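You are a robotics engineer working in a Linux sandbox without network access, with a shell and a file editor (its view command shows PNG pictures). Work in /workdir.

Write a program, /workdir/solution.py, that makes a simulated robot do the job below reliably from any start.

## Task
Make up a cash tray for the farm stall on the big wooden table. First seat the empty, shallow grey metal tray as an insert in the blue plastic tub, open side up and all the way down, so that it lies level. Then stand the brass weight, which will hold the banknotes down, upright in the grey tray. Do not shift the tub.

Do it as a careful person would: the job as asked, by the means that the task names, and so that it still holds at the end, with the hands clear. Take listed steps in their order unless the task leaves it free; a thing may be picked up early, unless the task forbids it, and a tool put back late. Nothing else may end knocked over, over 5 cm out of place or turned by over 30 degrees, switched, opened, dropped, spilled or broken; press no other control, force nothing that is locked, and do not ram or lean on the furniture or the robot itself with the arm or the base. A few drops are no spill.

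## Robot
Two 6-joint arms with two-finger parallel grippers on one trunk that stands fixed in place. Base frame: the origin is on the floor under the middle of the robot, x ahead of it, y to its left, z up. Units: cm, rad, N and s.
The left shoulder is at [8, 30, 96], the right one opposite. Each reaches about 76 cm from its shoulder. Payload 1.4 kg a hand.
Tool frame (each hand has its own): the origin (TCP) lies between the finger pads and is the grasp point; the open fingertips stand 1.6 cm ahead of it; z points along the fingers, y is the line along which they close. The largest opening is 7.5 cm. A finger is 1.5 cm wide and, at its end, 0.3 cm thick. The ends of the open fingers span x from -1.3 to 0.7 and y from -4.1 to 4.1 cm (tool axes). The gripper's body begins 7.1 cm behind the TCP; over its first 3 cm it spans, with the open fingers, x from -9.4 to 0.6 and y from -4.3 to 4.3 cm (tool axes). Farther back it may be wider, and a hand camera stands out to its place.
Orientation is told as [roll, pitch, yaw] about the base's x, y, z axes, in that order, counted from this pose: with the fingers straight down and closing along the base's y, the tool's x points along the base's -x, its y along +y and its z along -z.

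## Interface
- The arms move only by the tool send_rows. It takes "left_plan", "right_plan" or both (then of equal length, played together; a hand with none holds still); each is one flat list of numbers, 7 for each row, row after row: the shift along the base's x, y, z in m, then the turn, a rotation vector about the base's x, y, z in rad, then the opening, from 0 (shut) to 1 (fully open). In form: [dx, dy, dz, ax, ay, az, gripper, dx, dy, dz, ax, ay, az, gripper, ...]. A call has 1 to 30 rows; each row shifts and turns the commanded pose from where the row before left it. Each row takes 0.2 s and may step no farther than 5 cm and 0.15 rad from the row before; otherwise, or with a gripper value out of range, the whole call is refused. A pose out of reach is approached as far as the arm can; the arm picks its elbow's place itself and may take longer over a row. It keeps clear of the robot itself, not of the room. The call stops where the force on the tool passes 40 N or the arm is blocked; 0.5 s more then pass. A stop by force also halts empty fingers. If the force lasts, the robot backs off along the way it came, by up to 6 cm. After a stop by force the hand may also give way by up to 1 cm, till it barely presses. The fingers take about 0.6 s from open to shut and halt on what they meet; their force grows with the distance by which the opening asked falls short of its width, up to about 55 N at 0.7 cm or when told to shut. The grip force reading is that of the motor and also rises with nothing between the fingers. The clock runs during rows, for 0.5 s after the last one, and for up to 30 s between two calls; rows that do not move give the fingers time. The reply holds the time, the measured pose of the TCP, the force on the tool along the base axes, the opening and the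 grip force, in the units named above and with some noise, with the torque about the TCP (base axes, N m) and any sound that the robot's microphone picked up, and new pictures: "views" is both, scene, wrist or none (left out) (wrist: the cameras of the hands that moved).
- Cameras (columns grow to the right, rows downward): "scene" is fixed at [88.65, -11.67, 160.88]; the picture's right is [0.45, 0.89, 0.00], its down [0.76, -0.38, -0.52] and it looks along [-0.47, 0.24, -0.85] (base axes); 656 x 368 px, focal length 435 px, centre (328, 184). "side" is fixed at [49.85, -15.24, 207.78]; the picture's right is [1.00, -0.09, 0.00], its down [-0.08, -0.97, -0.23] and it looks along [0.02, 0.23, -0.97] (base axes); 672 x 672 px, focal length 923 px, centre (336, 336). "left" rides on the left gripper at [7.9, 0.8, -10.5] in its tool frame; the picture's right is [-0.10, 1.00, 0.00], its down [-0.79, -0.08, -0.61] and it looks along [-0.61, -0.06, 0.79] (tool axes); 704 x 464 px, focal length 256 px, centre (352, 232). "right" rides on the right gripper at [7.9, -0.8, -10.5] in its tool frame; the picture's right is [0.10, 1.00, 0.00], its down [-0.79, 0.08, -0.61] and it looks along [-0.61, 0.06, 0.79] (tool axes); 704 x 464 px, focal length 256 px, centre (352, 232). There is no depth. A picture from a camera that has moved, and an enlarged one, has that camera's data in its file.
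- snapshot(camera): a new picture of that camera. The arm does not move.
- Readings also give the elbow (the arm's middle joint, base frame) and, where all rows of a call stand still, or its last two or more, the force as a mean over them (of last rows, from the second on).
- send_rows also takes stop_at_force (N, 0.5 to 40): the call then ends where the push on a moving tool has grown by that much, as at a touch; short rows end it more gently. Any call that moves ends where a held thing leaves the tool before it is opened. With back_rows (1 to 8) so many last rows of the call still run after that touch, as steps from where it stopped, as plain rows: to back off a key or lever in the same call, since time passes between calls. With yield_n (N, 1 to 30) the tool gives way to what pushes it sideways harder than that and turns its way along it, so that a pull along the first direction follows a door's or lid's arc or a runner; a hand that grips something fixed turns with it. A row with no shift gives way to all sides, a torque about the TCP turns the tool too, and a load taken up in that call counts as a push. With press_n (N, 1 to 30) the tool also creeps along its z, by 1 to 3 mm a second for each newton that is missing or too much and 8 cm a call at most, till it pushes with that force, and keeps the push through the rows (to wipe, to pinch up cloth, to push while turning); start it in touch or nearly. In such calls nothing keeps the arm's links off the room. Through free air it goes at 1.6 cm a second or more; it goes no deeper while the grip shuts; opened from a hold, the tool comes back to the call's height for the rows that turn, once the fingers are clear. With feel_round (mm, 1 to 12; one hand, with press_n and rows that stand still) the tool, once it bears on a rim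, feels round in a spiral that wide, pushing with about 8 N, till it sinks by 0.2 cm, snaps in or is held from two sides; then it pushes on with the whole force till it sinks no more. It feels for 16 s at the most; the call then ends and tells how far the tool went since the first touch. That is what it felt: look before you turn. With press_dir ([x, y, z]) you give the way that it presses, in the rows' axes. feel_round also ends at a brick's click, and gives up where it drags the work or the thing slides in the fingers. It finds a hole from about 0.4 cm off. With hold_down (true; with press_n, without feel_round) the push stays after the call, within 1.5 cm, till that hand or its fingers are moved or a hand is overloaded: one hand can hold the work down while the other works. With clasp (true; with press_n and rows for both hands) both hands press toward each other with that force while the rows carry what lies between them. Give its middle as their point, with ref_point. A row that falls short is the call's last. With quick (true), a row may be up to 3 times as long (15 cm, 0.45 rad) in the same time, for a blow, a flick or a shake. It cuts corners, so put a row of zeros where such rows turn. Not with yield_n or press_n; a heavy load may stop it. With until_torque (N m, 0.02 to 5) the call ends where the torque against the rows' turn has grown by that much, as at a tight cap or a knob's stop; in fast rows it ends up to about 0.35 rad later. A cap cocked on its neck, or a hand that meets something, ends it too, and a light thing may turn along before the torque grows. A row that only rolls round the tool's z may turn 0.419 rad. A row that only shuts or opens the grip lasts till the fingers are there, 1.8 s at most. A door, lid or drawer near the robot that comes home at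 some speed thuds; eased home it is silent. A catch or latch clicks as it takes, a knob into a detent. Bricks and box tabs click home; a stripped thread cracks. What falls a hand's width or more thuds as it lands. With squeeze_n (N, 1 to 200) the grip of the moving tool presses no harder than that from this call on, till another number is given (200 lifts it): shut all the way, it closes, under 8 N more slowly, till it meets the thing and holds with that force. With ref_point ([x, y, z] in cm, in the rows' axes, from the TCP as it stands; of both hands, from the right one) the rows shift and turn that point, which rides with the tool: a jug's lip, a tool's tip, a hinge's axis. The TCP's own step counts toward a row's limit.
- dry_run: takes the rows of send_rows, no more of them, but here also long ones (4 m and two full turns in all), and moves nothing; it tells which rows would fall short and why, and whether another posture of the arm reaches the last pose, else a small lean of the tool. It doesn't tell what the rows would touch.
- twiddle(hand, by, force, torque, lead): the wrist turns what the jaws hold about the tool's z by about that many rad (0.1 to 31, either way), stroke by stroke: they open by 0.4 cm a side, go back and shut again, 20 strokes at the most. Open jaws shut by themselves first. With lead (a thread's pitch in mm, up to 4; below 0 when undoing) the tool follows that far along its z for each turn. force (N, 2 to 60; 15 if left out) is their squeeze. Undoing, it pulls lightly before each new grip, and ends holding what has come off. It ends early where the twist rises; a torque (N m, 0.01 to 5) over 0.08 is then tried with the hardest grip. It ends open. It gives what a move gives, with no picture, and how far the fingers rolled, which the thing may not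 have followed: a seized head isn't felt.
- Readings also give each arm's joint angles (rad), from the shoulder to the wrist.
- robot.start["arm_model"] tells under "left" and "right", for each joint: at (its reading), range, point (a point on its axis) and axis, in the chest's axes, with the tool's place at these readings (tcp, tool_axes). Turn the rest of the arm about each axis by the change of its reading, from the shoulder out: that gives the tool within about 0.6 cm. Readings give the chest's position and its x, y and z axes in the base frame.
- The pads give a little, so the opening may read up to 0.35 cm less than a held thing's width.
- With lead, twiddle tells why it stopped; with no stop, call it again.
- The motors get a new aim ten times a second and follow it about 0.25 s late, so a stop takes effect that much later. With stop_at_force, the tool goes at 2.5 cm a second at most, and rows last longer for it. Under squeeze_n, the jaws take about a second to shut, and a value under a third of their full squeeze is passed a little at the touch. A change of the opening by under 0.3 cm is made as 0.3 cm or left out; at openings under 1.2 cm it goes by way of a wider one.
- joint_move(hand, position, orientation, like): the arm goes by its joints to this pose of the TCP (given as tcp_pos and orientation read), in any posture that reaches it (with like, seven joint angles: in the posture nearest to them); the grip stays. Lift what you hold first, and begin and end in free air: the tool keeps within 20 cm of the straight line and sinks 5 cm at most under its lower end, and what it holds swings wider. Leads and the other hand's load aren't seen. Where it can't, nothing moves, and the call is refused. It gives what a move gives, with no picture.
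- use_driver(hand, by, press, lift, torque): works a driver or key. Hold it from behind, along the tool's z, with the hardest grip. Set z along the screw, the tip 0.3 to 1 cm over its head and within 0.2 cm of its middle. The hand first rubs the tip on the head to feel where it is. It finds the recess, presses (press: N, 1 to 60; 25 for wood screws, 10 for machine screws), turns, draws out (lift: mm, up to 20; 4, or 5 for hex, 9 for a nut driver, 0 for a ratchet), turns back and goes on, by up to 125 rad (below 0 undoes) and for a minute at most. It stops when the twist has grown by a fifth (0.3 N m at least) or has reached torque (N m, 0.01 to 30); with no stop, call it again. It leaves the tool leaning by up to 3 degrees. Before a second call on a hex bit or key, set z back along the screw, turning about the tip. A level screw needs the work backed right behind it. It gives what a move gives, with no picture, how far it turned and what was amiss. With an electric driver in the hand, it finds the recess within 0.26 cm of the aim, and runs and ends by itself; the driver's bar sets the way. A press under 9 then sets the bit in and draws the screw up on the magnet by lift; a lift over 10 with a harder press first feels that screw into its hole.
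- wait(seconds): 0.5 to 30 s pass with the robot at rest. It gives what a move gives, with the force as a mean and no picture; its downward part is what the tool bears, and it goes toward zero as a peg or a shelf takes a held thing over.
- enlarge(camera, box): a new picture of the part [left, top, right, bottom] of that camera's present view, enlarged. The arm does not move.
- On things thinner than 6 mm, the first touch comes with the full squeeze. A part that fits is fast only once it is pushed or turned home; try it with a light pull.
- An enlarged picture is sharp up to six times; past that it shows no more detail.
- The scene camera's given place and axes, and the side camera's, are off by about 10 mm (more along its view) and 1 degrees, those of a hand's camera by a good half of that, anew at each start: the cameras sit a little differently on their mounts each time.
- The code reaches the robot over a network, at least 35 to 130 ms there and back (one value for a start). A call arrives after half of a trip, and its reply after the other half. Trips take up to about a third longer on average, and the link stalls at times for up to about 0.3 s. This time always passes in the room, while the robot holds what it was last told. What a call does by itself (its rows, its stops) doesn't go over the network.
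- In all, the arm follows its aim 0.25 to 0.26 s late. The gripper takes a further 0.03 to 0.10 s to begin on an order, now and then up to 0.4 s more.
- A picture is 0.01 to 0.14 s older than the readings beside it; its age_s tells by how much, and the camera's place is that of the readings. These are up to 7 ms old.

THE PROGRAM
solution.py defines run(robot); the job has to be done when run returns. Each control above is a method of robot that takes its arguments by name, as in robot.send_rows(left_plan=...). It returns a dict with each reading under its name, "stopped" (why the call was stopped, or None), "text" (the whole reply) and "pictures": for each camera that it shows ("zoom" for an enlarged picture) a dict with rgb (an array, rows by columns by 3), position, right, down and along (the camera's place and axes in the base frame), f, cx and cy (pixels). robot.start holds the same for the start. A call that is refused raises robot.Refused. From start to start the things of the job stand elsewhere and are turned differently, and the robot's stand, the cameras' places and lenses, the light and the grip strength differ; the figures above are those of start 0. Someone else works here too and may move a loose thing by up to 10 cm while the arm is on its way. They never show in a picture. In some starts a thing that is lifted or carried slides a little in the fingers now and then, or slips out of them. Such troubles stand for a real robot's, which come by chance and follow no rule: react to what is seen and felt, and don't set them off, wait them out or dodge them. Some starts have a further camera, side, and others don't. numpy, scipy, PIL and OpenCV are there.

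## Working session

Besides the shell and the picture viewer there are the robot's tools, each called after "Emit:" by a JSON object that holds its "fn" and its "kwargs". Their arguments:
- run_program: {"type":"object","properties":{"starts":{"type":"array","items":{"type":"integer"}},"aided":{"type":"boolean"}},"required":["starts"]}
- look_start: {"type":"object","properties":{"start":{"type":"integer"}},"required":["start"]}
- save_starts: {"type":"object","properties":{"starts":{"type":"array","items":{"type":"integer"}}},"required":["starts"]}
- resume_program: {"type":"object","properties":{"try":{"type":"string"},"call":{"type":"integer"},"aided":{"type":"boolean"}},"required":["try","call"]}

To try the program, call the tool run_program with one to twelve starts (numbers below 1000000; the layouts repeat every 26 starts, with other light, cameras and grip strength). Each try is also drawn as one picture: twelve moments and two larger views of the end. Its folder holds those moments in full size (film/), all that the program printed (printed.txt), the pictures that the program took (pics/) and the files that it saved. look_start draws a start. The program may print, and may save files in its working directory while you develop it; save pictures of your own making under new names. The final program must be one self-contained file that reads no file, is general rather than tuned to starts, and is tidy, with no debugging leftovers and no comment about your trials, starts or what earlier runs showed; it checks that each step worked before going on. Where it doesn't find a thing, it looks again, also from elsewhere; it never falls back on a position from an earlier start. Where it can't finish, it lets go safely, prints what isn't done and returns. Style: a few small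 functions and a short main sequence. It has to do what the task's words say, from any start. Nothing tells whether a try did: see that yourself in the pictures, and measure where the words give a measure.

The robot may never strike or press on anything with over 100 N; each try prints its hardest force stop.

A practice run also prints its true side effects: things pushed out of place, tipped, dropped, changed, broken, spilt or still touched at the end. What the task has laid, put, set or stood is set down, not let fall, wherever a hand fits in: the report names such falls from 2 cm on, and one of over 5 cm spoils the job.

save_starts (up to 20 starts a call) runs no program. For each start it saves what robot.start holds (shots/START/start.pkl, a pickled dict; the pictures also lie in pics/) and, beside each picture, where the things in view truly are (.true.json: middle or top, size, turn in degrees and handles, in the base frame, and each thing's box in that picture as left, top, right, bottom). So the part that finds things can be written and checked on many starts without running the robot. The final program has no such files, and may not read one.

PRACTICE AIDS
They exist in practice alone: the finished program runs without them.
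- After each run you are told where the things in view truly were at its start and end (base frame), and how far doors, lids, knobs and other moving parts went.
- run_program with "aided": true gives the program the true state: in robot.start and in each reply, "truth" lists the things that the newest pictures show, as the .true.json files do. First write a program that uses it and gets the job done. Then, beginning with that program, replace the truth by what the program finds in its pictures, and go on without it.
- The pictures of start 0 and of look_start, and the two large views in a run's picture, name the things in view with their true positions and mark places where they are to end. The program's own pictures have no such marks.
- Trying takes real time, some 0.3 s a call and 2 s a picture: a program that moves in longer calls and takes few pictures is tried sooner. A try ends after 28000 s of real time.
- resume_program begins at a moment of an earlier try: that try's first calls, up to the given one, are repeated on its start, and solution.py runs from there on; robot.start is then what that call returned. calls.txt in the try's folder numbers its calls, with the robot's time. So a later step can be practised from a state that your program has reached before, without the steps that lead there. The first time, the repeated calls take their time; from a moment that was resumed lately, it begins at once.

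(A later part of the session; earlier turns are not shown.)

```bash
cd /workdir; ls; ls dev runs | head -100; wc -l dev/core.py; awk 'length>120' dev/core.py | wc -l
```

```text
__pycache__
dev
lay.py
m.png
m2.png
pics
runs
shots
solution.py
start0
dev:
calls.py
carve.pkl
carve.py
carve2.py
carve3.py
chain.py
chroma.py
core.py
core_011.py
core_012.py
core_014.py
core_015.py
core_017.py
core_019.py
data.py
debug.py
err.py
events.py
exp1.py
exp2.py
exp_aided.py
extra.py
fing.py
fing2.py
jerr.py
kin.py
mk.sh
mont.py
mounts.pkl
out.sh
reach.py
reach2.py
rep.py
resume.py
shape.pkl
shape.py
shape2.py
showlog.py
slips.py
sum.sh
t.py
t104.py
t31.py
tdet.py
texam.py
tfar.py
tips.py
tlie.py
tlook.py
tmap.py
tplan.py
trand.py
tsure.py
vis.py

runs:
002_start0
004_start0
005_start1
005_start10
005_start32
005_start4
005_start5
005_start7
005_start8
005_start9
006_start0
007_start1
008_start0
008_start10
008_start11
008_start12
008_start2
008_start3
008_start4
008_start5
008_start6
008_start7
008_start8
008_start9
009_start7
010_start0
010_start11
010_start12
010_start2
010_start3
010_start7
011_start26
011_start27
011_start28
011_start29
011_start30
011_start31
011_start32
011_start33
011_start34
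011_start35
011_start36
011_start37
1105 dev/core.py
0
```

```bash
cd /workdir; sed -n 1,400p dev/core.py
```

```text
"""Seat the grey tray in the blue tub, then stand the brass weight in the tray.

The things are found by colour and placed exactly by fitting their outlines to edges in the pictures.
The same fit tells where a hand truly is, and what it holds, so each approach is corrected as it goes.
Lengths are in cm, and poses are 4 x 4 matrices in the base frame.
"""
import itertools
from collections import namedtuple
from operator import itemgetter

import cv2
import numpy as np
from scipy.spatial.transform import Rotation

DEG = np.pi / 180
UP = np.array([0.0, 0.0, 1.0])
TABLE = 80.0
TUB_RIM = TABLE + 5.5
CARRY = TUB_RIM + 2.5  # height of a carried thing's foot

# A shape is made of convex parts, each a stack of rounded rectangles: (height, half length, half width, corner radius).
SHAPES = {
    "tub": [[(0.0, 8.3, 5.3, 1.5), (0.4, 8.9, 5.9, 2.1), (5.5, 10.0, 7.0, 2.6)]],
    "tray": [[(0.0, 7.0, 5.0, 0.5), (0.45, 7.3, 5.3, 0.8), (1.85, 7.5, 5.5, 1.2), (2.0, 7.4, 5.4, 1.1)]],
    "weight": [[(0.0, 2.15, 2.15, 2.15), (3.65, 2.15, 2.15, 2.15), (4.3, 0.8, 0.8, 0.8)],
               [(4.9, 0.8, 0.8, 0.8), (5.2, 1.2, 1.2, 1.2), (5.95, 1.05, 1.05, 1.05)]],
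}
WALL = 0.25
RIM = {"tub": WALL, "tray": 0.12}  # how far inside its outer edge the near rim shows
FLOOR = {"tub": 0.4, "tray": 0.35}
ORDER = list(SHAPES)
GOES_IN = {"tray": "tub", "weight": "tray"}
# Ranges of log(red / green) and log(green / blue), counted from those of the table's wood.
HUES = {
    "tub": [(-9.0, -0.29), (-9.0, -0.22)],
    "tray": [(-0.28, -0.06), (-0.5, -0.11)],
    "weight": [(-0.1, 0.27), (0.17, 9.0)],
}

# Cuts through a finger, in the tool frame: (z, least x, greatest x, thickness).
FINGER = [(1.6, -0.8, 0.6, 0.18), (-0.7, -2.6, 0.6, 0.45), (-3.7, -5.0, 0.6, 1.6), (-6.6, -9.4, 0.6, 2.7)]
CAMERA = np.array([8.5, 0.0, -11.5])
FULLY_OPEN = 7.5
# Finger openings on the table, for taking from the tub and for letting go there, and the range read while holding.
Jaws = namedtuple("Jaws", "wide narrow parting least most")
JAWS = {
    "tub": Jaws(3.2, 3.2, 3.2, 0.1, 0.9),
    "tray": Jaws(3.2, 1.6, 0.9, 0.1, 0.7),
    "weight": Jaws(FULLY_OPEN, 5.8, 5.8, 1.2, 4.8),
}
# Heights over the grasp from which the descending hand looks.
HOVER = {"tub": (6.0, 3.5), "tray": (6.0, 2.3), "weight": (7.5, 4.5)}

# How far a pose may stray from where it is expected: x, y, z and the turns about them.
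FIRM = np.repeat([1e-3, 1e-5], 3)
RESTING = np.array([0.5, 0.5, 1e-3, 1e-5, 1e-5, 2.5 * DEG])
LOOSE = np.repeat([0.6, 4 * DEG], 3)
TAKEN = {"tray": np.repeat([0.4, 3 * DEG], 3), "weight": np.repeat([0.4, 0.4 * DEG], 3)}
HELD = {"tray": np.array([0.1, 0.04, 0.1, 0.6 * DEG, 2 * DEG, 0.6 * DEG]), "weight": TAKEN["weight"]}
FIXED_CAMERA = np.repeat([1.2, 0.9 * DEG], 3)
HAND_CAMERA = np.repeat([0.6, 0.6 * DEG], 3)
HAND_UNSEEN = np.repeat([1.2, 4 * DEG], 3)
HAND_SEEN = np.repeat([0.7, 2.5 * DEG], 3)
LEAST_SHAKE = np.repeat([0.9, 2 * DEG], 3)


class Trouble(Exception):
    """A step did not work out."""


class Moved(Trouble):
    """A thing is no longer where it stood."""


class Slipped(Trouble):
    """A thing has slid in the fingers, or out of them."""


# ---------------------------------------------------------------- geometry

def frame(position=(0, 0, 0), axes=np.eye(3)):
    pose = np.eye(4)
    pose[:3, :3], pose[:3, 3] = axes, position
    return pose


def turn(rotvec):
    return Rotation.from_rotvec(rotvec).as_matrix()


def tool_axes(yaw, lean, tilt=0.0):
    """Fingers down, leant forward in their own plane, tilted across it, and turned about the vertical."""
    return Rotation.from_euler("ZXY", [yaw, tilt, -lean]).as_matrix() * [-1, 1, -1]


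def apply(pose, points):
    return points @ pose[..., :3, :3].swapaxes(-1, -2) + pose[..., None, :3, 3]


def nudged(pose, step):
    return frame(pose[:3, 3] + step[:3], turn(step[3:]) @ pose[:3, :3])


def gap(pose, origin):
    """The shift and the turn that lead from the origin to the pose."""
    return np.r_[pose[:3, 3] - origin[:3, 3], Rotation.from_matrix(pose[:3, :3] @ origin[:3, :3].T).as_rotvec()]


def raised(pose, height):
    return frame(height * UP) @ pose


def lying(pose):
    return pose[2, 2] < 0.5


def standing(pose, height):
    """The pose made level, at this height."""
    return frame([*pose[:2, 3], height], turn(np.arctan2(pose[1, 0], pose[0, 0]) * UP))


def tipped(pose, angle):
    """The poses of a weight that would stand at this one, tipped by the angle toward each of twelve sides."""
    middle = (2.5 * np.cos(angle) + 2.15 * np.sin(angle)) * UP
    return [pose @ frame(middle, turn(yaw * UP) @ turn([0, angle, 0])) @ frame(-2.5 * UP)
            for yaw in np.arange(0, 360, 30) * DEG]


def ring(z, a, b, r):
    angle = (np.arange(4)[:, None] * 90 + np.linspace(0, 90, 7)) * DEG
    x = np.array([[1], [-1], [-1], [1]]) * (a - r) + r * np.cos(angle)
    y = np.array([[1], [1], [-1], [-1]]) * (b - r) + r * np.sin(angle)
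    return np.c_[x.ravel(), y.ravel(), np.full(x.size, z)]


def box(xs, ys, zs):
    return np.array(list(itertools.product(xs, ys, zs)), float)


def ball(centre, radius):
    return centre + radius * np.r_[np.eye(3), -np.eye(3), box(*[(-0.6, 0.6)] * 3)]


def spread(corners, spacing=0.5):
    """Evenly spaced points on a closed line, and the line's direction at each."""
    corners = np.r_[corners, corners[:1]]
    run = np.r_[0, np.cumsum(np.linalg.norm(np.diff(corners, axis=0), axis=1))]
    places = np.arange(0, run[-1], spacing) + np.array([[-0.1], [0], [0.1]])
    before, points, after = np.stack([np.interp(places % run[-1], run, c) for c in corners.T], -1)
    return points, after - before


def depth_inside(name, points, rounding=1.0):
    """How far points, given in a shape's frame, lie inside the outer face of its side wall."""
    heights, *sizes = (np.array(SHAPES[name][0]) * [1, 1, 1, rounding]).T
    a, b, r = (np.interp(points[..., 2], heights, size) for size in sizes)
    dx, dy = np.abs(points[..., 0]) - a + r, np.abs(points[..., 1]) - b + r
    return r - np.hypot(np.maximum(dx, 0), np.maximum(dy, 0)) - np.minimum(np.maximum(dx, dy), 0)


def over(holder, pose):
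    """Whether a pose lies within a holder's rim, seen from above."""
    return depth_inside(holder.name, apply(np.linalg.inv(holder.pose), pose[:3, 3] + 6 * UP))[0] > 0


def distance_to(thing, points):
    """The distance of points from a thing's walls, whose corners count as square on the outside."""
    points = apply(np.linalg.inv(thing.pose), points)
    depth = depth_inside(thing.name, points)
    beside = np.maximum(depth - WALL, -depth_inside(thing.name, points, 0)) if thing.name in FLOOR else -depth
    return np.hypot(np.maximum(beside, 0), np.maximum(points[..., 2] - SHAPES[thing.name][-1][-1][0], 0))


def finger_parts(opening):
    return [np.vstack([box((x0, x1), side * (opening / 2 + np.array([0, thick])), [z]) for z, x0, x1, thick in cuts])
            for side in (1, -1) for cuts in zip(FINGER, FINGER[1:])]


def hand_parts(opening):
    return finger_parts(opening) + [box((-9.5, 0.9), (-4.6, 4.6), (-6.6, -9.0))]


def hand_skin(opening):
    """Points on the edges of the fingers, the gripper's body and the camera, in the tool frame."""
    z, back, front, thick = np.transpose([FINGER[0], FINGER[-1]])
    y = opening / 2 + thick
    finger = spread(np.r_[np.c_[front, y, z], np.c_[back, y, z][::-1]])[0]
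    body = spread(np.array([(0.9, 4.6, -6.6), (0.9, -4.6, -6.6), (-9.5, -4.6, -6.6), (-9.5, 4.6, -6.6)]), 1.5)[0]
    return np.r_[finger, finger * [1, -1, 1], body, box(range(8), [0], [-11.2]), ball(CAMERA, 2.1)]


# ---------------------------------------------------------------- seeing

class Belief:
    """A pose that pictures may correct. With a parent, it is expected to move along with that."""

    def __init__(self, pose, sigma, name=None, parts=None):
        self.pose, self.sigma, self.name, self.parent, self.grasp = pose, sigma, name, None, None
        self.parts = parts or [np.vstack([ring(*cut) for cut in part]) for part in SHAPES.get(name, [])]

    def foot(self, pose):
        """The height of the thing's lowest point at this pose."""
        return apply(pose, self.parts[0])[:, 2].min()

    def lifted(self, pose):
        """This pose of the thing, brought to the height for carrying."""
        return raised(pose, CARRY - self.foot(pose))


def camera_pose(picture):
    axes = np.c_[picture["right"], picture["down"], picture["along"]]
    return frame(picture["position"], Rotation.from_matrix(axes).as_matrix())


class View:
    """A picture, whose camera rides at `mount` on the pose `carrier`."""

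    def __init__(self, picture, carrier, mount=np.eye(4)):
        self.carrier, self.mount = carrier, mount
        self.f, self.centre = picture["f"], np.array([picture["cx"], picture["cy"]]) - 0.5
        light = np.log(cv2.GaussianBlur(picture["rgb"].astype(np.float32), (0, 0), 1.0) + 10)
        self.colour = np.dstack([-np.diff(light), light[..., 1]])  # the two hues, and brightness
        self.free = np.zeros(light.shape[:2], np.uint8)
        self.free[3:-3, 3:-3] = 1

    @property
    def camera(self):
        return self.carrier.pose @ self.mount

    def project(self, points):
        local = apply(np.linalg.inv(self.camera), points)
        return self.f * local[..., :2] / np.maximum(local[..., 2:], 0.1) + self.centre, local[..., 2]

    def blank(self, parts, margin):
        """Leave out what these convex parts cover."""
        for part in parts:
            pixels, depth = self.project(part)
            if (depth > 1).sum() > 2:
                hull = cv2.convexHull(pixels[depth > 1].astype(np.int32))
                cv2.fillConvexPoly(self.free, hull, 0)
                cv2.polylines(self.free, [hull], True, 0, int(2 * margin * self.f / max(depth.max(), 10)) + 1)

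    def top_view(self, height):
        """Hues and brightness on GRID at this height, counted from the wood's; NaN where it is not seen."""
        pixels = self.project(GRID + height * UP)[0]
        colour = np.where(sample(self.free, pixels)[..., None] > 0, sample(self.colour, pixels), np.nan)
        middle = colour[(abs(GRID[..., 0] - 62) < 12) & (abs(GRID[..., 1]) < 45) & ~np.isnan(colour[..., 0])]
        return colour - (np.median(middle, axis=0) if len(middle) else np.nan)


CELL = 0.5
GRID = np.stack(np.meshgrid(np.arange(32, 88, CELL), np.arange(-72, 72, CELL), TABLE, indexing="ij"), -1)[:, :, 0]


def sample(layer, pixels):
    pixels = pixels.astype(np.float32)
    return cv2.remap(layer, pixels[..., 0], pixels[..., 1], cv2.INTER_LINEAR, borderMode=cv2.BORDER_REPLICATE)


def footprint(name, yaw, margin):
    """A thing's outline from above, grown by the margin, in cells of GRID."""
    cells = np.arange(-15, 15.1, CELL)
    points = box(cells, cells, [1.85 if name == "weight" else 9]) @ turn(yaw * UP)
    return (depth_inside(name, points) > -margin).reshape(len(cells), -1).astype(np.float32)


def guesses(view, name, count=3):
    """The poses on the table where a patch of the thing's colour and size stands out most."""
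    hues = view.top_view({"tub": 4.0, "tray": 1.5, "weight": 3.0}[name])[..., :2]
    least, most = np.transpose(HUES[name])
    alike = ((hues > least) & (hues < most)).all(2).astype(np.float32)
    yaws = [0.0] if name == "weight" else np.arange(0, 180, 7.5) * DEG
    scores = []
    for yaw in yaws:
        inner, outer = footprint(name, yaw, 0), footprint(name, yaw, 2.5) - footprint(name, yaw, 0.7)
        kernel = inner / inner.sum() - outer / outer.sum()
        scores.append(cv2.filter2D(alike, -1, kernel, borderType=cv2.BORDER_CONSTANT))
    scores = np.array(scores)
    for _ in range(count):
        k, i, j = np.unravel_index(scores.argmax(), scores.shape)
        if scores[k, i, j] > 0.3:
            yield frame(GRID[i, j], turn(yaws[k] * UP)), scores[k, i, j]
        scores[:, np.linalg.norm(GRID - GRID[i, j], axis=2) < 5] = 0


def postures(name, pose, eyes):
    """The other ways in which a thing that seems to stand at this pose may have come to rest after a fall."""
    if name == "weight":
        return tipped(pose, 90 * DEG)
    axes = np.array([(1, 0, 0), (0, 1, 0), (-1, 0, 0), (0, -1, 0)])
    leaning = [pose @ frame(z * UP, turn(angle * DEG * axis)) for axis in axes for z, angle in ((1.5, 14), (3, 28))]
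    rays = [eye - pose[:3, 3] for eye in eyes]
    return leaning + [frame(ray * (TUB_RIM - pose[2, 3]) / ray[2]) @ pose for ray in rays]  # or flat on the tub's rim


def hidden_by(thing, points, eye):
    """Which of the points a thing covers, seen from the eye."""
    points, eye = np.split(apply(np.linalg.inv(thing.pose), np.vstack([points, eye])), [-1])
    top = SHAPES[thing.name][0][-1]
    rays = (eye - points) / np.linalg.norm(eye - points, axis=1, keepdims=True)
    path = points[:, None] + np.arange(0.5, 20, 0.35)[:, None] * rays[:, None]
    near = (np.abs(path - top[0] / 2 * UP) < [top[1] + 1.6, top[2] + 1.6, top[0] / 2]).all(2)
    depth = depth_inside(thing.name, path[near])
    near[near] = (depth > -0.2) & ((depth < 0.4) | (path[near][:, 2] < 0.4))
    return near.any(1)


def outline(view, thing, others):
    """A thing's visible edge points (in its frame), their normals in the picture, and how much brightness counts."""
    eye, lines, hulls = view.camera[:3, 3], [], []
    for part in thing.parts:
        pixels, depth = view.project(apply(thing.pose, part))
        if (depth > 1).sum() < 4:
            return [], [], []
        part, pixels = part[depth > 1], pixels[depth > 1].astype(np.float32)
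        order = cv2.convexHull(pixels, returnPoints=False)[:, 0]
        lines.append(spread(part[order]))
        hulls.append(pixels[order])
    if thing.name in FLOOR:  # the near half of the rim shows against the inside
        z, *sizes = SHAPES[thing.name][0][-1]
        points, ways = spread(ring(z, *np.subtract(sizes, RIM[thing.name])))
        sight = apply(np.linalg.inv(thing.pose), eye) - points
        near = (np.cross(ways, UP) * sight).sum(1) > 0.3 * np.linalg.norm(ways, axis=1) * np.linalg.norm(sight, axis=1)
        lines.append((points[near], ways[near]))
    source = np.concatenate([np.full(len(line[0]), i) for i, line in enumerate(lines)])
    points, ways = (np.vstack(column) for column in zip(*lines))
    pixels, ahead = view.project(apply(thing.pose, np.array([points, points + ways])))[0]
    normals = (ahead - pixels)[:, ::-1] * [1, -1] / (np.linalg.norm(ahead - pixels, axis=1, keepdims=True) + 1e-9)
    seen = sample(view.free, pixels[None])[0] > 0
    for i, hull in enumerate(hulls if len(hulls) > 1 else []):
        seen &= (source == i) | [cv2.pointPolygonTest(hull, tuple(p), False) < 0 for p in pixels + 2 * normals]
    for other in others:
        if other is not thing and seen.any():
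            seen[seen] = ~hidden_by(other, apply(thing.pose, points[seen]), eye)
    shade = np.where((source < len(hulls)) & (thing.name in SHAPES), 0.12, 0.4)
    return points[seen], normals[seen], shade[seen]


def nearest_edges(view, pixels, normals, shade, reach):
    """For each point, the offset and the clearness (0 to 1) of the best edge within about `reach` pixels."""
    half = int(min(2 * reach.max(), 70)) + 4
    offsets = np.arange(-half, half + 1)
    line = pixels[:, None] + offsets[:, None] * normals[:, None]
    colour = sum(sample(view.colour, line + (normals[:, ::-1] * [k, -k])[:, None]) for k in (-2, 0, 2)) / 3
    step = colour[:, 3:] - colour[:, :-3]
    step = np.hypot(step[..., :2].sum(2), shade[:, None] * step[..., 2]) * sample(view.free, line)[:, 1:-2]
    before, here, after = step[:, :-2], step[:, 1:-1], step[:, 2:]
    peak = (here >= before) & (here > after)
    place = offsets[2:-3] + 0.5 + peak * 0.5 * (before - after) / np.minimum(before + after - 2 * here, -1e-6)
    clear = peak * here ** 2 / (here ** 2 + 0.1 ** 2)
    best = np.arange(len(pixels)), (clear * np.exp(-0.5 * (place / reach[:, None]) ** 2)).argmax(1)
    return place[best], clear[best]


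def leverage(pose, points, directions):
    """How a small shift and turn of a pose move points that ride on it, along these directions."""
    return np.c_[directions, np.cross(points - pose[:3, 3], directions)]


def edge_terms(view, thing, edges, reach):
    """Least-squares terms that pull an outline onto the picture's edges, and how well each point sits."""
    points, normals, shade = edges
    points = apply(thing.pose, points)
    pixels, depth = view.project(points)
    scale = view.f / np.maximum(depth, 1)
    offset, clear = nearest_edges(view, pixels, normals, shade, np.maximum(reach * scale, 1.5))
    miss = offset / scale
    trust = 0.7 * np.sqrt(clear / (1 + (2 * miss / reach) ** 2)) / np.hypot(0.1 + reach / 2, 1.5 / scale)
    pulls = np.c_[normals, -(normals * (pixels - view.centre)).sum(1) / view.f] @ view.camera[:3, :3].T * trust[:, None]
    slopes = {thing: leverage(thing.pose, points, pulls), view.carrier: -leverage(view.carrier.pose, points, pulls)}
    return (slopes, miss * trust), clear * np.exp(-0.5 * (miss / np.hypot(0.1, 1 / scale)) ** 2)


def prior_terms(belief, homes):
    """Least-squares terms that hold a pose near where it is expected, and what its straying costs."""
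    miss, slopes = gap(homes[belief], belief.pose), {belief: np.eye(6)}
    if belief.parent in homes:  # a held thing slides about the grasp point, along the tool's axes
        tool, axes = belief.parent.pose, belief.parent.pose[:3, :3].T
        gripped = belief.pose @ np.linalg.inv(homes[belief]) @ homes[belief.parent]
        miss = (gap(tool, gripped).reshape(2, 3) @ axes.T).ravel()
        slopes = {key: sign * np.r_[leverage(key.pose, tool[:3, 3], axes), np.c_[0 * axes, axes]]
                  for key, sign in ((belief, 1), (belief.parent, -1))}
    surprise = 1 + ((miss / belief.sigma) ** 2).sum() / 12
    trust = np.diag(1 / belief.sigma) / np.sqrt(surprise)
    return ({key: trust @ slope for key, slope in slopes.items()}, trust @ miss), 6 * np.log(surprise)


def settle(views, things, homes, screens):
    """Move the things and the cameras till the outlines lie on edges; gives a score and each outline's support."""
    for reach in (1.5, 0.9, 0.45, 0.2):
        outlines = {(view, thing): outline(view, thing, things + screens) for view in views for thing in things}
        for _ in range(3):
            found = {key: edge_terms(*key, edges, reach) for key, edges in outlines.items() if len(edges[0])}
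            priors = [prior_terms(belief, homes) for belief in homes]
            terms = [term for term, _ in priors + list(found.values())]
            J = np.block([[slopes.get(belief, np.zeros((len(miss), 6))) for belief in homes] for slopes, miss in terms])
            steps = np.linalg.solve(J.T @ J, J.T @ np.concatenate([miss for _, miss in terms]))
            for belief, step in zip(homes, steps.reshape(-1, 6)):
                belief.pose = nudged(belief.pose, step)
    support = {key: sits for key, (_, sits) in found.items()}
```

```bash
cd /workdir; sed -n 400,760p dev/core.py
```

```text
    support = {key: sits for key, (_, sits) in found.items()}
    return sum((sits - 0.3).sum() for sits in support.values()) - sum(cost for _, cost in priors), support


def refine(views, things, tries, screens=()):
    """Settle several times, each time with another pose shaken, and keep the best outcome. Screens only hide things."""
    homes = {belief: belief.pose for belief in [view.carrier for view in views] + things}
    shaky = itertools.cycle([belief for belief in homes if belief.sigma is not FIRM and belief.sigma is not RESTING])
    noise, best = np.random.default_rng(0), (-np.inf, {}, homes)
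    for _ in range(tries):
        score, support = settle(views, things, homes, list(screens))
        if score > best[0]:
            best = score, support, {belief: belief.pose for belief in homes}
        shaken = next(shaky)
        shake = noise.normal(size=6) * np.maximum(shaken.sigma, LEAST_SHAKE) * (shaken.sigma > FIRM)
        move = nudged(homes[shaken], shake) @ np.linalg.inv(best[2][shaken])
        for belief, pose in best[2].items():
            belief.pose = move @ pose if shaken in (belief, belief.parent) else pose
    for belief, pose in best[2].items():
        belief.pose = pose
    return best[1]


def sureness(support, thing, views):
    """The share of a thing's visible outline that lies on edges, and the number of its points."""
    sits = np.array([sit for view in views for sit in support.get((view, thing), [])])
    return sits.sum() / (len(sits) + 4), len(sits)


# ---------------------------------------------------------------- arms

def rows_for(step, pace):
    """How many rows a shift and turn take at this many cm a row."""
    return int((np.linalg.norm(step.reshape(2, 3), axis=1) / [pace, 0.035 * pace]).max()) + 1


class Arm:
    """One arm. It tracks its commanded pose (aim), its read pose, and how the true pose differs from that."""

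    def __init__(self, robot, name):
        self.robot, self.name = robot, name
        self.base = np.add(robot.start["chest position"], robot.start["arm_model"][name]["point"][0]) * [1, 1, 0]
        self.base[2] = robot.start["chest position"][2]
        self.side = np.sign(self.base[1])
        self.note(robot.start)
        self.aim, self.opening, self.held = self.read, FULLY_OPEN, None
        self.shift, self.twist, self.seen_at, self.origin = np.eye(4), np.eye(4), None, None
        self.mount = self.given_mount = np.linalg.inv(self.read) @ camera_pose(robot.start["pictures"][name])
        self.snags = []  # where the hand was when a move went wrong

    def note(self, reply):
        axes = Rotation.from_euler("xyz", reply[self.name + "_orientation"]).as_matrix() @ tool_axes(0, 0)
        self.read = frame(reply[self.name + "_tcp_pos"], axes)
        self.width, self.elbow = reply[self.name + "_opening"], np.array(reply[self.name + "_elbow"])

    @property
    def pose(self):
        return self.shift @ self.read @ self.twist

    @property
    def sigma(self):
        """The farther the hand has gone since it was placed by sight, the less sure its pose is."""
        if self.seen_at is None:
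            return HAND_UNSEEN
        distance, angle = np.linalg.norm(gap(self.read, self.seen_at).reshape(2, 3), axis=1)
        return HAND_SEEN * min(0.3 + distance / 30 + angle / 1.5, 1)

    def as_read(self, pose):
        return np.linalg.inv(self.shift) @ pose @ self.twist.T

    def learn(self, true_pose):
        self.shift = frame(true_pose[:3, 3] - self.read[:3, 3])
        self.twist, self.seen_at = frame(axes=self.read[:3, :3].T @ true_pose[:3, :3]), self.read

    def parts(self):
        """Convex parts that cover the hand and the forearm, in the base frame."""
        wrist, out, pitch = self.wrist(self.pose)
        link = frame(self.base + wrist, tool_axes(np.arctan2(out[1], out[0]), pitch))
        motor = apply(link, box((-9.5, 3), (-3.5, 3.5), (-4, 3.5)))
        joint = apply(link, box((-3, 4), (-3.5, 3.5), (-11, 0)))
        neck = np.r_[ball(np.array([-4.4, 0, -9]), 3.3), ball(np.array([-4.4, 0, -16]), 3.3)]
        camera = np.r_[ball(CAMERA, 2.1), ball(np.array([-1, 0, -12]), 1)]
        parts = [apply(self.pose, part) for part in hand_parts(self.width) + [neck, camera]]
        return parts + [motor, np.r_[joint, ball(self.elbow, 5)]]

    def wrist(self, poses):
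        """For these tool poses: the wrist's place from the base, the level direction of that, and the wrist's pitch."""
        place = apply(poses, np.array([[-4.4, 0, -16.65]]))[..., 0, :] - self.base
        out = place * [1, 1, 0] / np.linalg.norm(place[..., :2], axis=-1, keepdims=True)
        return place, out, np.arctan2((poses[..., :3, 2] * out).sum(-1), -poses[..., 2, 2])

    def margin(self, poses):
        """By about how many cm read poses lie inside the arm's reach and the range of its wrist."""
        upper, fore, x = 26.4, 25.2, poses[..., :3, 0]
        wrist, out, pitch = self.wrist(poses)
        r, h = (wrist * out).sum(-1) - 2 - 7.4 * np.sin(pitch), wrist[..., 2] + 7.4 * np.cos(pitch)
        span = np.hypot(r, h)
        slope = np.arctan2(r, h) + np.arccos(np.clip((fore ** 2 + span ** 2 - upper ** 2) / (2 * fore * span), -1, 1))
        ahead = out * np.cos(pitch)[..., None] + UP * np.sin(pitch)[..., None]
        roll = np.arccos(np.clip(-(x * ahead).sum(-1), -1, 1))
        return np.minimum.reduce([upper + fore - span, 20 * (slope + pitch - 1.365), 20 * (2.06 - roll)])

    def polar(self, pose):
        """A pose as bearing, radius and height from the arm's base, yaw from that bearing, lean and tilt."""
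        x, y, z = pose[:3, 3] - self.base
        bearing = np.arctan2(y, x)
        yaw, tilt, pitch = Rotation.from_matrix(turn(-bearing * UP) @ pose[:3, :3] * [-1, 1, -1]).as_euler("ZXY")
        return np.array([bearing, np.hypot(x, y), z, yaw, -pitch, tilt])

    def from_polar(self, bearing, radius, z, yaw, lean, tilt):
        """The inverse of polar, drawn in toward the base or leant forward as far as reach demands."""
        for give in np.arange(0, 15, 0.25):
            for r, leant in ((radius - give, lean), (radius, lean + 3 * DEG * give)):
                pose = frame(self.base + turn(bearing * UP) @ [r, 0, z], tool_axes(bearing + yaw, leant, tilt))
                if self.margin(pose) > 0.2:
                    return pose
        raise Trouble(f"the {self.name} arm cannot reach the pose")

    def send(self, aims):
        for first in range(0, len(aims), 30):
            rows = []
            for aim in aims[first:first + 30]:
                step, self.aim = gap(aim, self.aim), aim
                rows += [*step[:3] / 100, *step[3:], self.opening / FULLY_OPEN]
            reply = self.robot.send_rows(**{self.name + "_plan": [float(value) for value in rows]})
            self.note(reply)
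            if reply["stopped"]:
                self.aim = self.read
            if self.held and (self.width < JAWS[self.held.name].least or "left the tool" in (reply["stopped"] or "")):
                name, self.held = self.held.name, None
                raise Slipped(f"the {name} slipped out of the fingers")
            if reply["stopped"]:
                raise Trouble(reply["stopped"])

    def glide(self, aim, pace):
        """Lead the aim round the arm's base to a new one, by about `pace` cm a row."""
        aims = [self.aim]
        for values in np.linspace(self.polar(self.aim), self.polar(aim), rows_for(gap(aim, self.aim), pace) + 1)[1:]:
            step = gap(self.from_polar(*values), aims[-1])
            count = rows_for(step, 1.2 * pace)
            aims += [nudged(aims[-1], step * (row + 1) / count) for row in range(count)]
        self.send(aims[1:])

    def move(self, pose, pace=1.0, rounds=3):
        """Bring the true tool pose here. The aim keeps its lead over the reading, which makes up for sag."""
        goal = self.as_read(pose)
        for _ in range(rounds):
            if (np.linalg.norm(gap(goal, self.read).reshape(2, 3), axis=1) < [0.18, 0.8 * DEG]).all():
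                break
            swing = turn((self.polar(goal)[0] - self.polar(self.read)[0]) * UP)
            lead = gap(self.aim, self.read).reshape(2, 3) @ swing.T
            most = np.array([[3.5, 3.5, 7.5], [0.2] * 3] if self.opening == 0 else [[1.0, 1.0, 1.5], [0.04] * 3])
            self.glide(nudged(goal, np.clip(lead, np.maximum(-most, [-9, -9, -1.2]), most).ravel()), pace)

    def grip(self, opening):
        self.opening = opening
        self.send([self.aim] * 2)

    def carry(self, pose, pace=1.0):
        """Bring the held thing here."""
        self.move(pose @ np.linalg.inv(self.held.grasp), pace)

    def set_down(self, pose, opening, supported=True):
        """Lower the held thing to the pose, let what supports it there take it over, and let go."""
        self.carry(raised(pose, 0.15), pace=0.6)
        if supported:
            self.glide(raised(self.read, -0.5), pace=0.7)
        self.release(opening)

    def release(self, opening):
        self.held, start = None, self.pose
        self.grip(opening)
        self.move(raised(start, 1.5), rounds=2)
        self.move(raised(start, 7.5), rounds=1)

    def carry_back(self):
        """Bring the held thing over the spot that it was taken from."""
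        for pose in (self.pose @ self.held.grasp, self.origin):
            self.carry(self.held.lifted(pose), pace=1.5)

    def travel(self, pose):
        """Move the empty hand to a pose by way of a height that clears the things."""
        for stop in (self.pose, pose):
            if stop[2, 3] < TABLE + 11:
                self.move(raised(stop, TABLE + 11 - stop[2, 3]), 3.5 if stop is pose else 1.5, rounds=1)
        self.move(pose, 3.5, rounds=2)

    def park(self):
        if self.opening == 0:
            self.release(min(self.width + 2.0, FULLY_OPEN))
        pose = frame([24, 47 * self.side, 100], tool_axes(0.6 * self.side, 20 * DEG))
        if np.linalg.norm(gap(pose, self.pose)[:3]) > 3:
            self.travel(pose)
        if np.linalg.norm(gap(self.aim, self.read)[:3]) > 1.3:  # a free, empty hand rests near its aim
            self.aim = self.read


# ---------------------------------------------------------------- the table and what is on it

class World:
    """The cameras, the arms, and what is known of the things."""

    def __init__(self, robot):
        self.robot, self.things, self.bare = robot, {}, None
        self.tub_home = None  # where the tub is to stay
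        self.arms = [Arm(robot, "left"), Arm(robot, "right")]
        self.cameras = {name: Belief(camera_pose(picture), FIRM) for name, picture in robot.start["pictures"].items()
                        if name in ("scene", "side")}

    @property
    def busy(self):
        """The arm that holds something, if any."""
        return next((arm for arm in self.arms if arm.held), None)

    def fixed_views(self, around=None):
        """New views of the fixed cameras: whole, or enlarged around a point."""
        views = []
        for name, camera in self.cameras.items():
            if around is None:
                view = View(self.robot.snapshot(camera=name)["pictures"][name], camera)
            else:
                whole = View(self.robot.start["pictures"][name], camera)
                pixels = whole.project(ball(around, 15))[0]
                corners = np.clip([pixels.min(0), pixels.max(0)], 0, whole.free.shape[::-1]).astype(int)
                if (corners[1] - corners[0]).min() < 40:
                    continue
                view = View(self.robot.enlarge(camera=name, box=corners.ravel().tolist())["pictures"]["zoom"], camera)
            view.blank([part for arm in self.arms for part in arm.parts()], 0.8)
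            views.append(view)
        return views

    def hand_picture(self, arm):
        picture = self.robot.snapshot(camera=arm.name)["pictures"][arm.name]
        arm.read = camera_pose(picture) @ np.linalg.inv(arm.given_mount)
        return picture

    def hand_view(self, arm):
        view = View(self.hand_picture(arm), Belief(arm.pose, arm.sigma), arm.mount)
        view.blank([apply(arm.pose, part) for part in hand_parts(arm.width)], 0.3)
        return view

    def survey(self, arm, y):
        """Hold the open hand over the table; place its camera by the fingers, and the hand by the known things."""
        arm.opening = FULLY_OPEN
        arm.travel(frame([47, y, TABLE + 16], tool_axes(np.arctan2(y - arm.base[1], 41), 15 * DEG)))
        view = View(self.hand_picture(arm), Belief(arm.given_mount, HAND_CAMERA))
        view.free[300:] = 0
        fingers = Belief(np.eye(4), FIRM, parts=finger_parts(arm.width))
        if sureness(refine([view], [fingers], 20), fingers, [view])[0] > 0.65:
            arm.mount = view.carrier.pose
        view, things = self.hand_view(arm), [Belief(thing.pose, FIRM, name) for name, thing in self.things.items()]
        support = refine([view], things, 40)
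        if any(sureness(support, thing, [view])[0] > 0.6 for thing in things if thing.name != "weight"):
            arm.learn(view.carrier.pose)
        return view

    def acquaint(self, arm):
        """Survey with an arm that has not done so yet."""
        for y in (24, 12, 34):
            if arm.mount is arm.given_mount or arm.seen_at is None:
                self.survey(arm, y * arm.side)
        arm.park()

    def detect(self, name, views):
        """Search the views for a thing that stands on the table."""
        found = []
        for view in views:
            still = Belief(view.carrier.pose, FIRM)
            view.carrier, carrier = still, view.carrier
            for pose, likeness in guesses(view, name):
                thing = Belief(pose, np.array([1, 1, 0.7, DEG, DEG, 5 * DEG]), name)
                sure = sureness(refine([view], [thing], 4), thing, [view])[0]
                if sure > 0.38:
                    found.append((sure + likeness, thing.pose))
            view.carrier = carrier
        if found:
            self.things[name] = Belief(max(found, key=itemgetter(0))[1], LOOSE, name)
            self.level(name)
        return bool(found)

    def holders(self, name):
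        """The things that this one may be in."""
        return [self.things[other] for other in ORDER[:ORDER.index(name)] if other in self.things]

    def floor(self, name, pose):
        """The height of what a thing at this pose would rest on."""
        floors = [holder.pose[2, 3] + FLOOR[holder.name] for holder in self.holders(name) if over(holder, pose)]
        return max(floors, default=TABLE)

    def level(self, name):
        """Take a thing that stands about level, or a lying weight, to rest on the floor under it."""
        thing = self.things[name]
        height, axis = self.floor(name, thing.pose), thing.pose[:3, 2]
        if axis[2] > np.cos(5 * DEG) and thing.pose[2, 3] < height + 3:
            thing.pose, thing.sigma = standing(thing.pose, height), RESTING
        elif name == "weight" and lying(thing.pose):
            axes = turn(np.arctan2(axis[1], axis[0]) * UP) @ turn([0, 90 * DEG, 0])
            thing.pose, thing.sigma = frame([*thing.pose[:2, 3], height + 2.15], axes), RESTING

    def examine(self, name):
        """Tell from enlarged views whether a thing stands, leans or lies."""
        thing, holders = self.things[name], self.holders(name)
        views, found = self.fixed_views(thing.pose[:3, 3] + UP), []
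        for pose in [thing.pose] + postures(name, thing.pose, [view.camera[:3, 3] for view in views]):
            trial = Belief(pose, np.array([1, 1, 0.7, *[DEG if name == "weight" else 5 * DEG] * 2, 8 * DEG]), name)
            sure = sureness(refine(views, [trial], 3, holders), trial, views)[0]
            found.append((sure + 0.05 * (pose is thing.pose), trial.pose))
        thing.pose, thing.sigma = max(found, key=itemgetter(0))[1], LOOSE
        self.level(name)

    def find(self, name, views):
        """Look for a thing in the fixed cameras' views, then with the free hands from several places."""
        known, self.things = self.things, {key: thing for key, thing in self.things.items() if key != name}
        if self.detect(name, views):
            return
        for y, arm in itertools.product((24, 6, 42), [arm for arm in self.arms if not arm.held]):
            views = [self.survey(arm, y * arm.side)]
            arm.park()
            if self.detect(name, views + self.fixed_views()):
                return
        self.things = known
        raise Trouble(f"the {name} is not to be seen")

    def take_stock(self):
        """With the free hands out of the way, find all that is not held, and where the table is bare."""
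        for arm in self.arms:
            if not arm.held:
                arm.park()
        views = self.fixed_views()
        for name in SHAPES:
            if not (self.busy and self.busy.held.name == name):
                self.find(name, views)
        if not self.busy:
            wooden = [(abs(view.top_view(0)) < [0.1, 0.14, 0.5]).all(2) for view in views]
            covered = [self.covered(thing, 2.5) for thing in self.things.values()]
            self.bare = cv2.medianBlur(np.any(wooden + covered, axis=0).astype(np.uint8), 5)

    @staticmethod
    def covered(thing, margin):
        """The cells of GRID within the margin of a thing."""
        points = apply(np.linalg.inv(thing.pose), GRID) * [1, 1, 0] + (9 if thing.name in FLOOR else 1) * UP
        return depth_inside(thing.name, points) > -margin

    def calibrate(self):
        """Make the fixed cameras agree with each other and with things that stand on a level table."""
        things = list(self.things.values())
        views = [view for thing in things for view in self.fixed_views(thing.pose[:3, 3] + 2 * UP)]
        for camera in self.cameras.values():
            camera.sigma = FIXED_CAMERA
        for thing in things:
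            thing.sigma = RESTING * [5, 5, 1, 1, 1, 1]
        refine(views, things, 16)
        for belief in things + list(self.cameras.values()):
            belief.sigma = RESTING if belief.name else FIRM
        self.tub_home = self.things["tub"].pose

    def look(self, arm, name):
        """Correct a thing, its neighbours and the hand from new pictures, and check that none is far from its place."""
        thing = self.things[name]
        expected = arm.pose @ thing.grasp if arm.held else thing.pose
        views = self.fixed_views(expected[:3, 3] + UP) + [self.hand_view(arm)]
```

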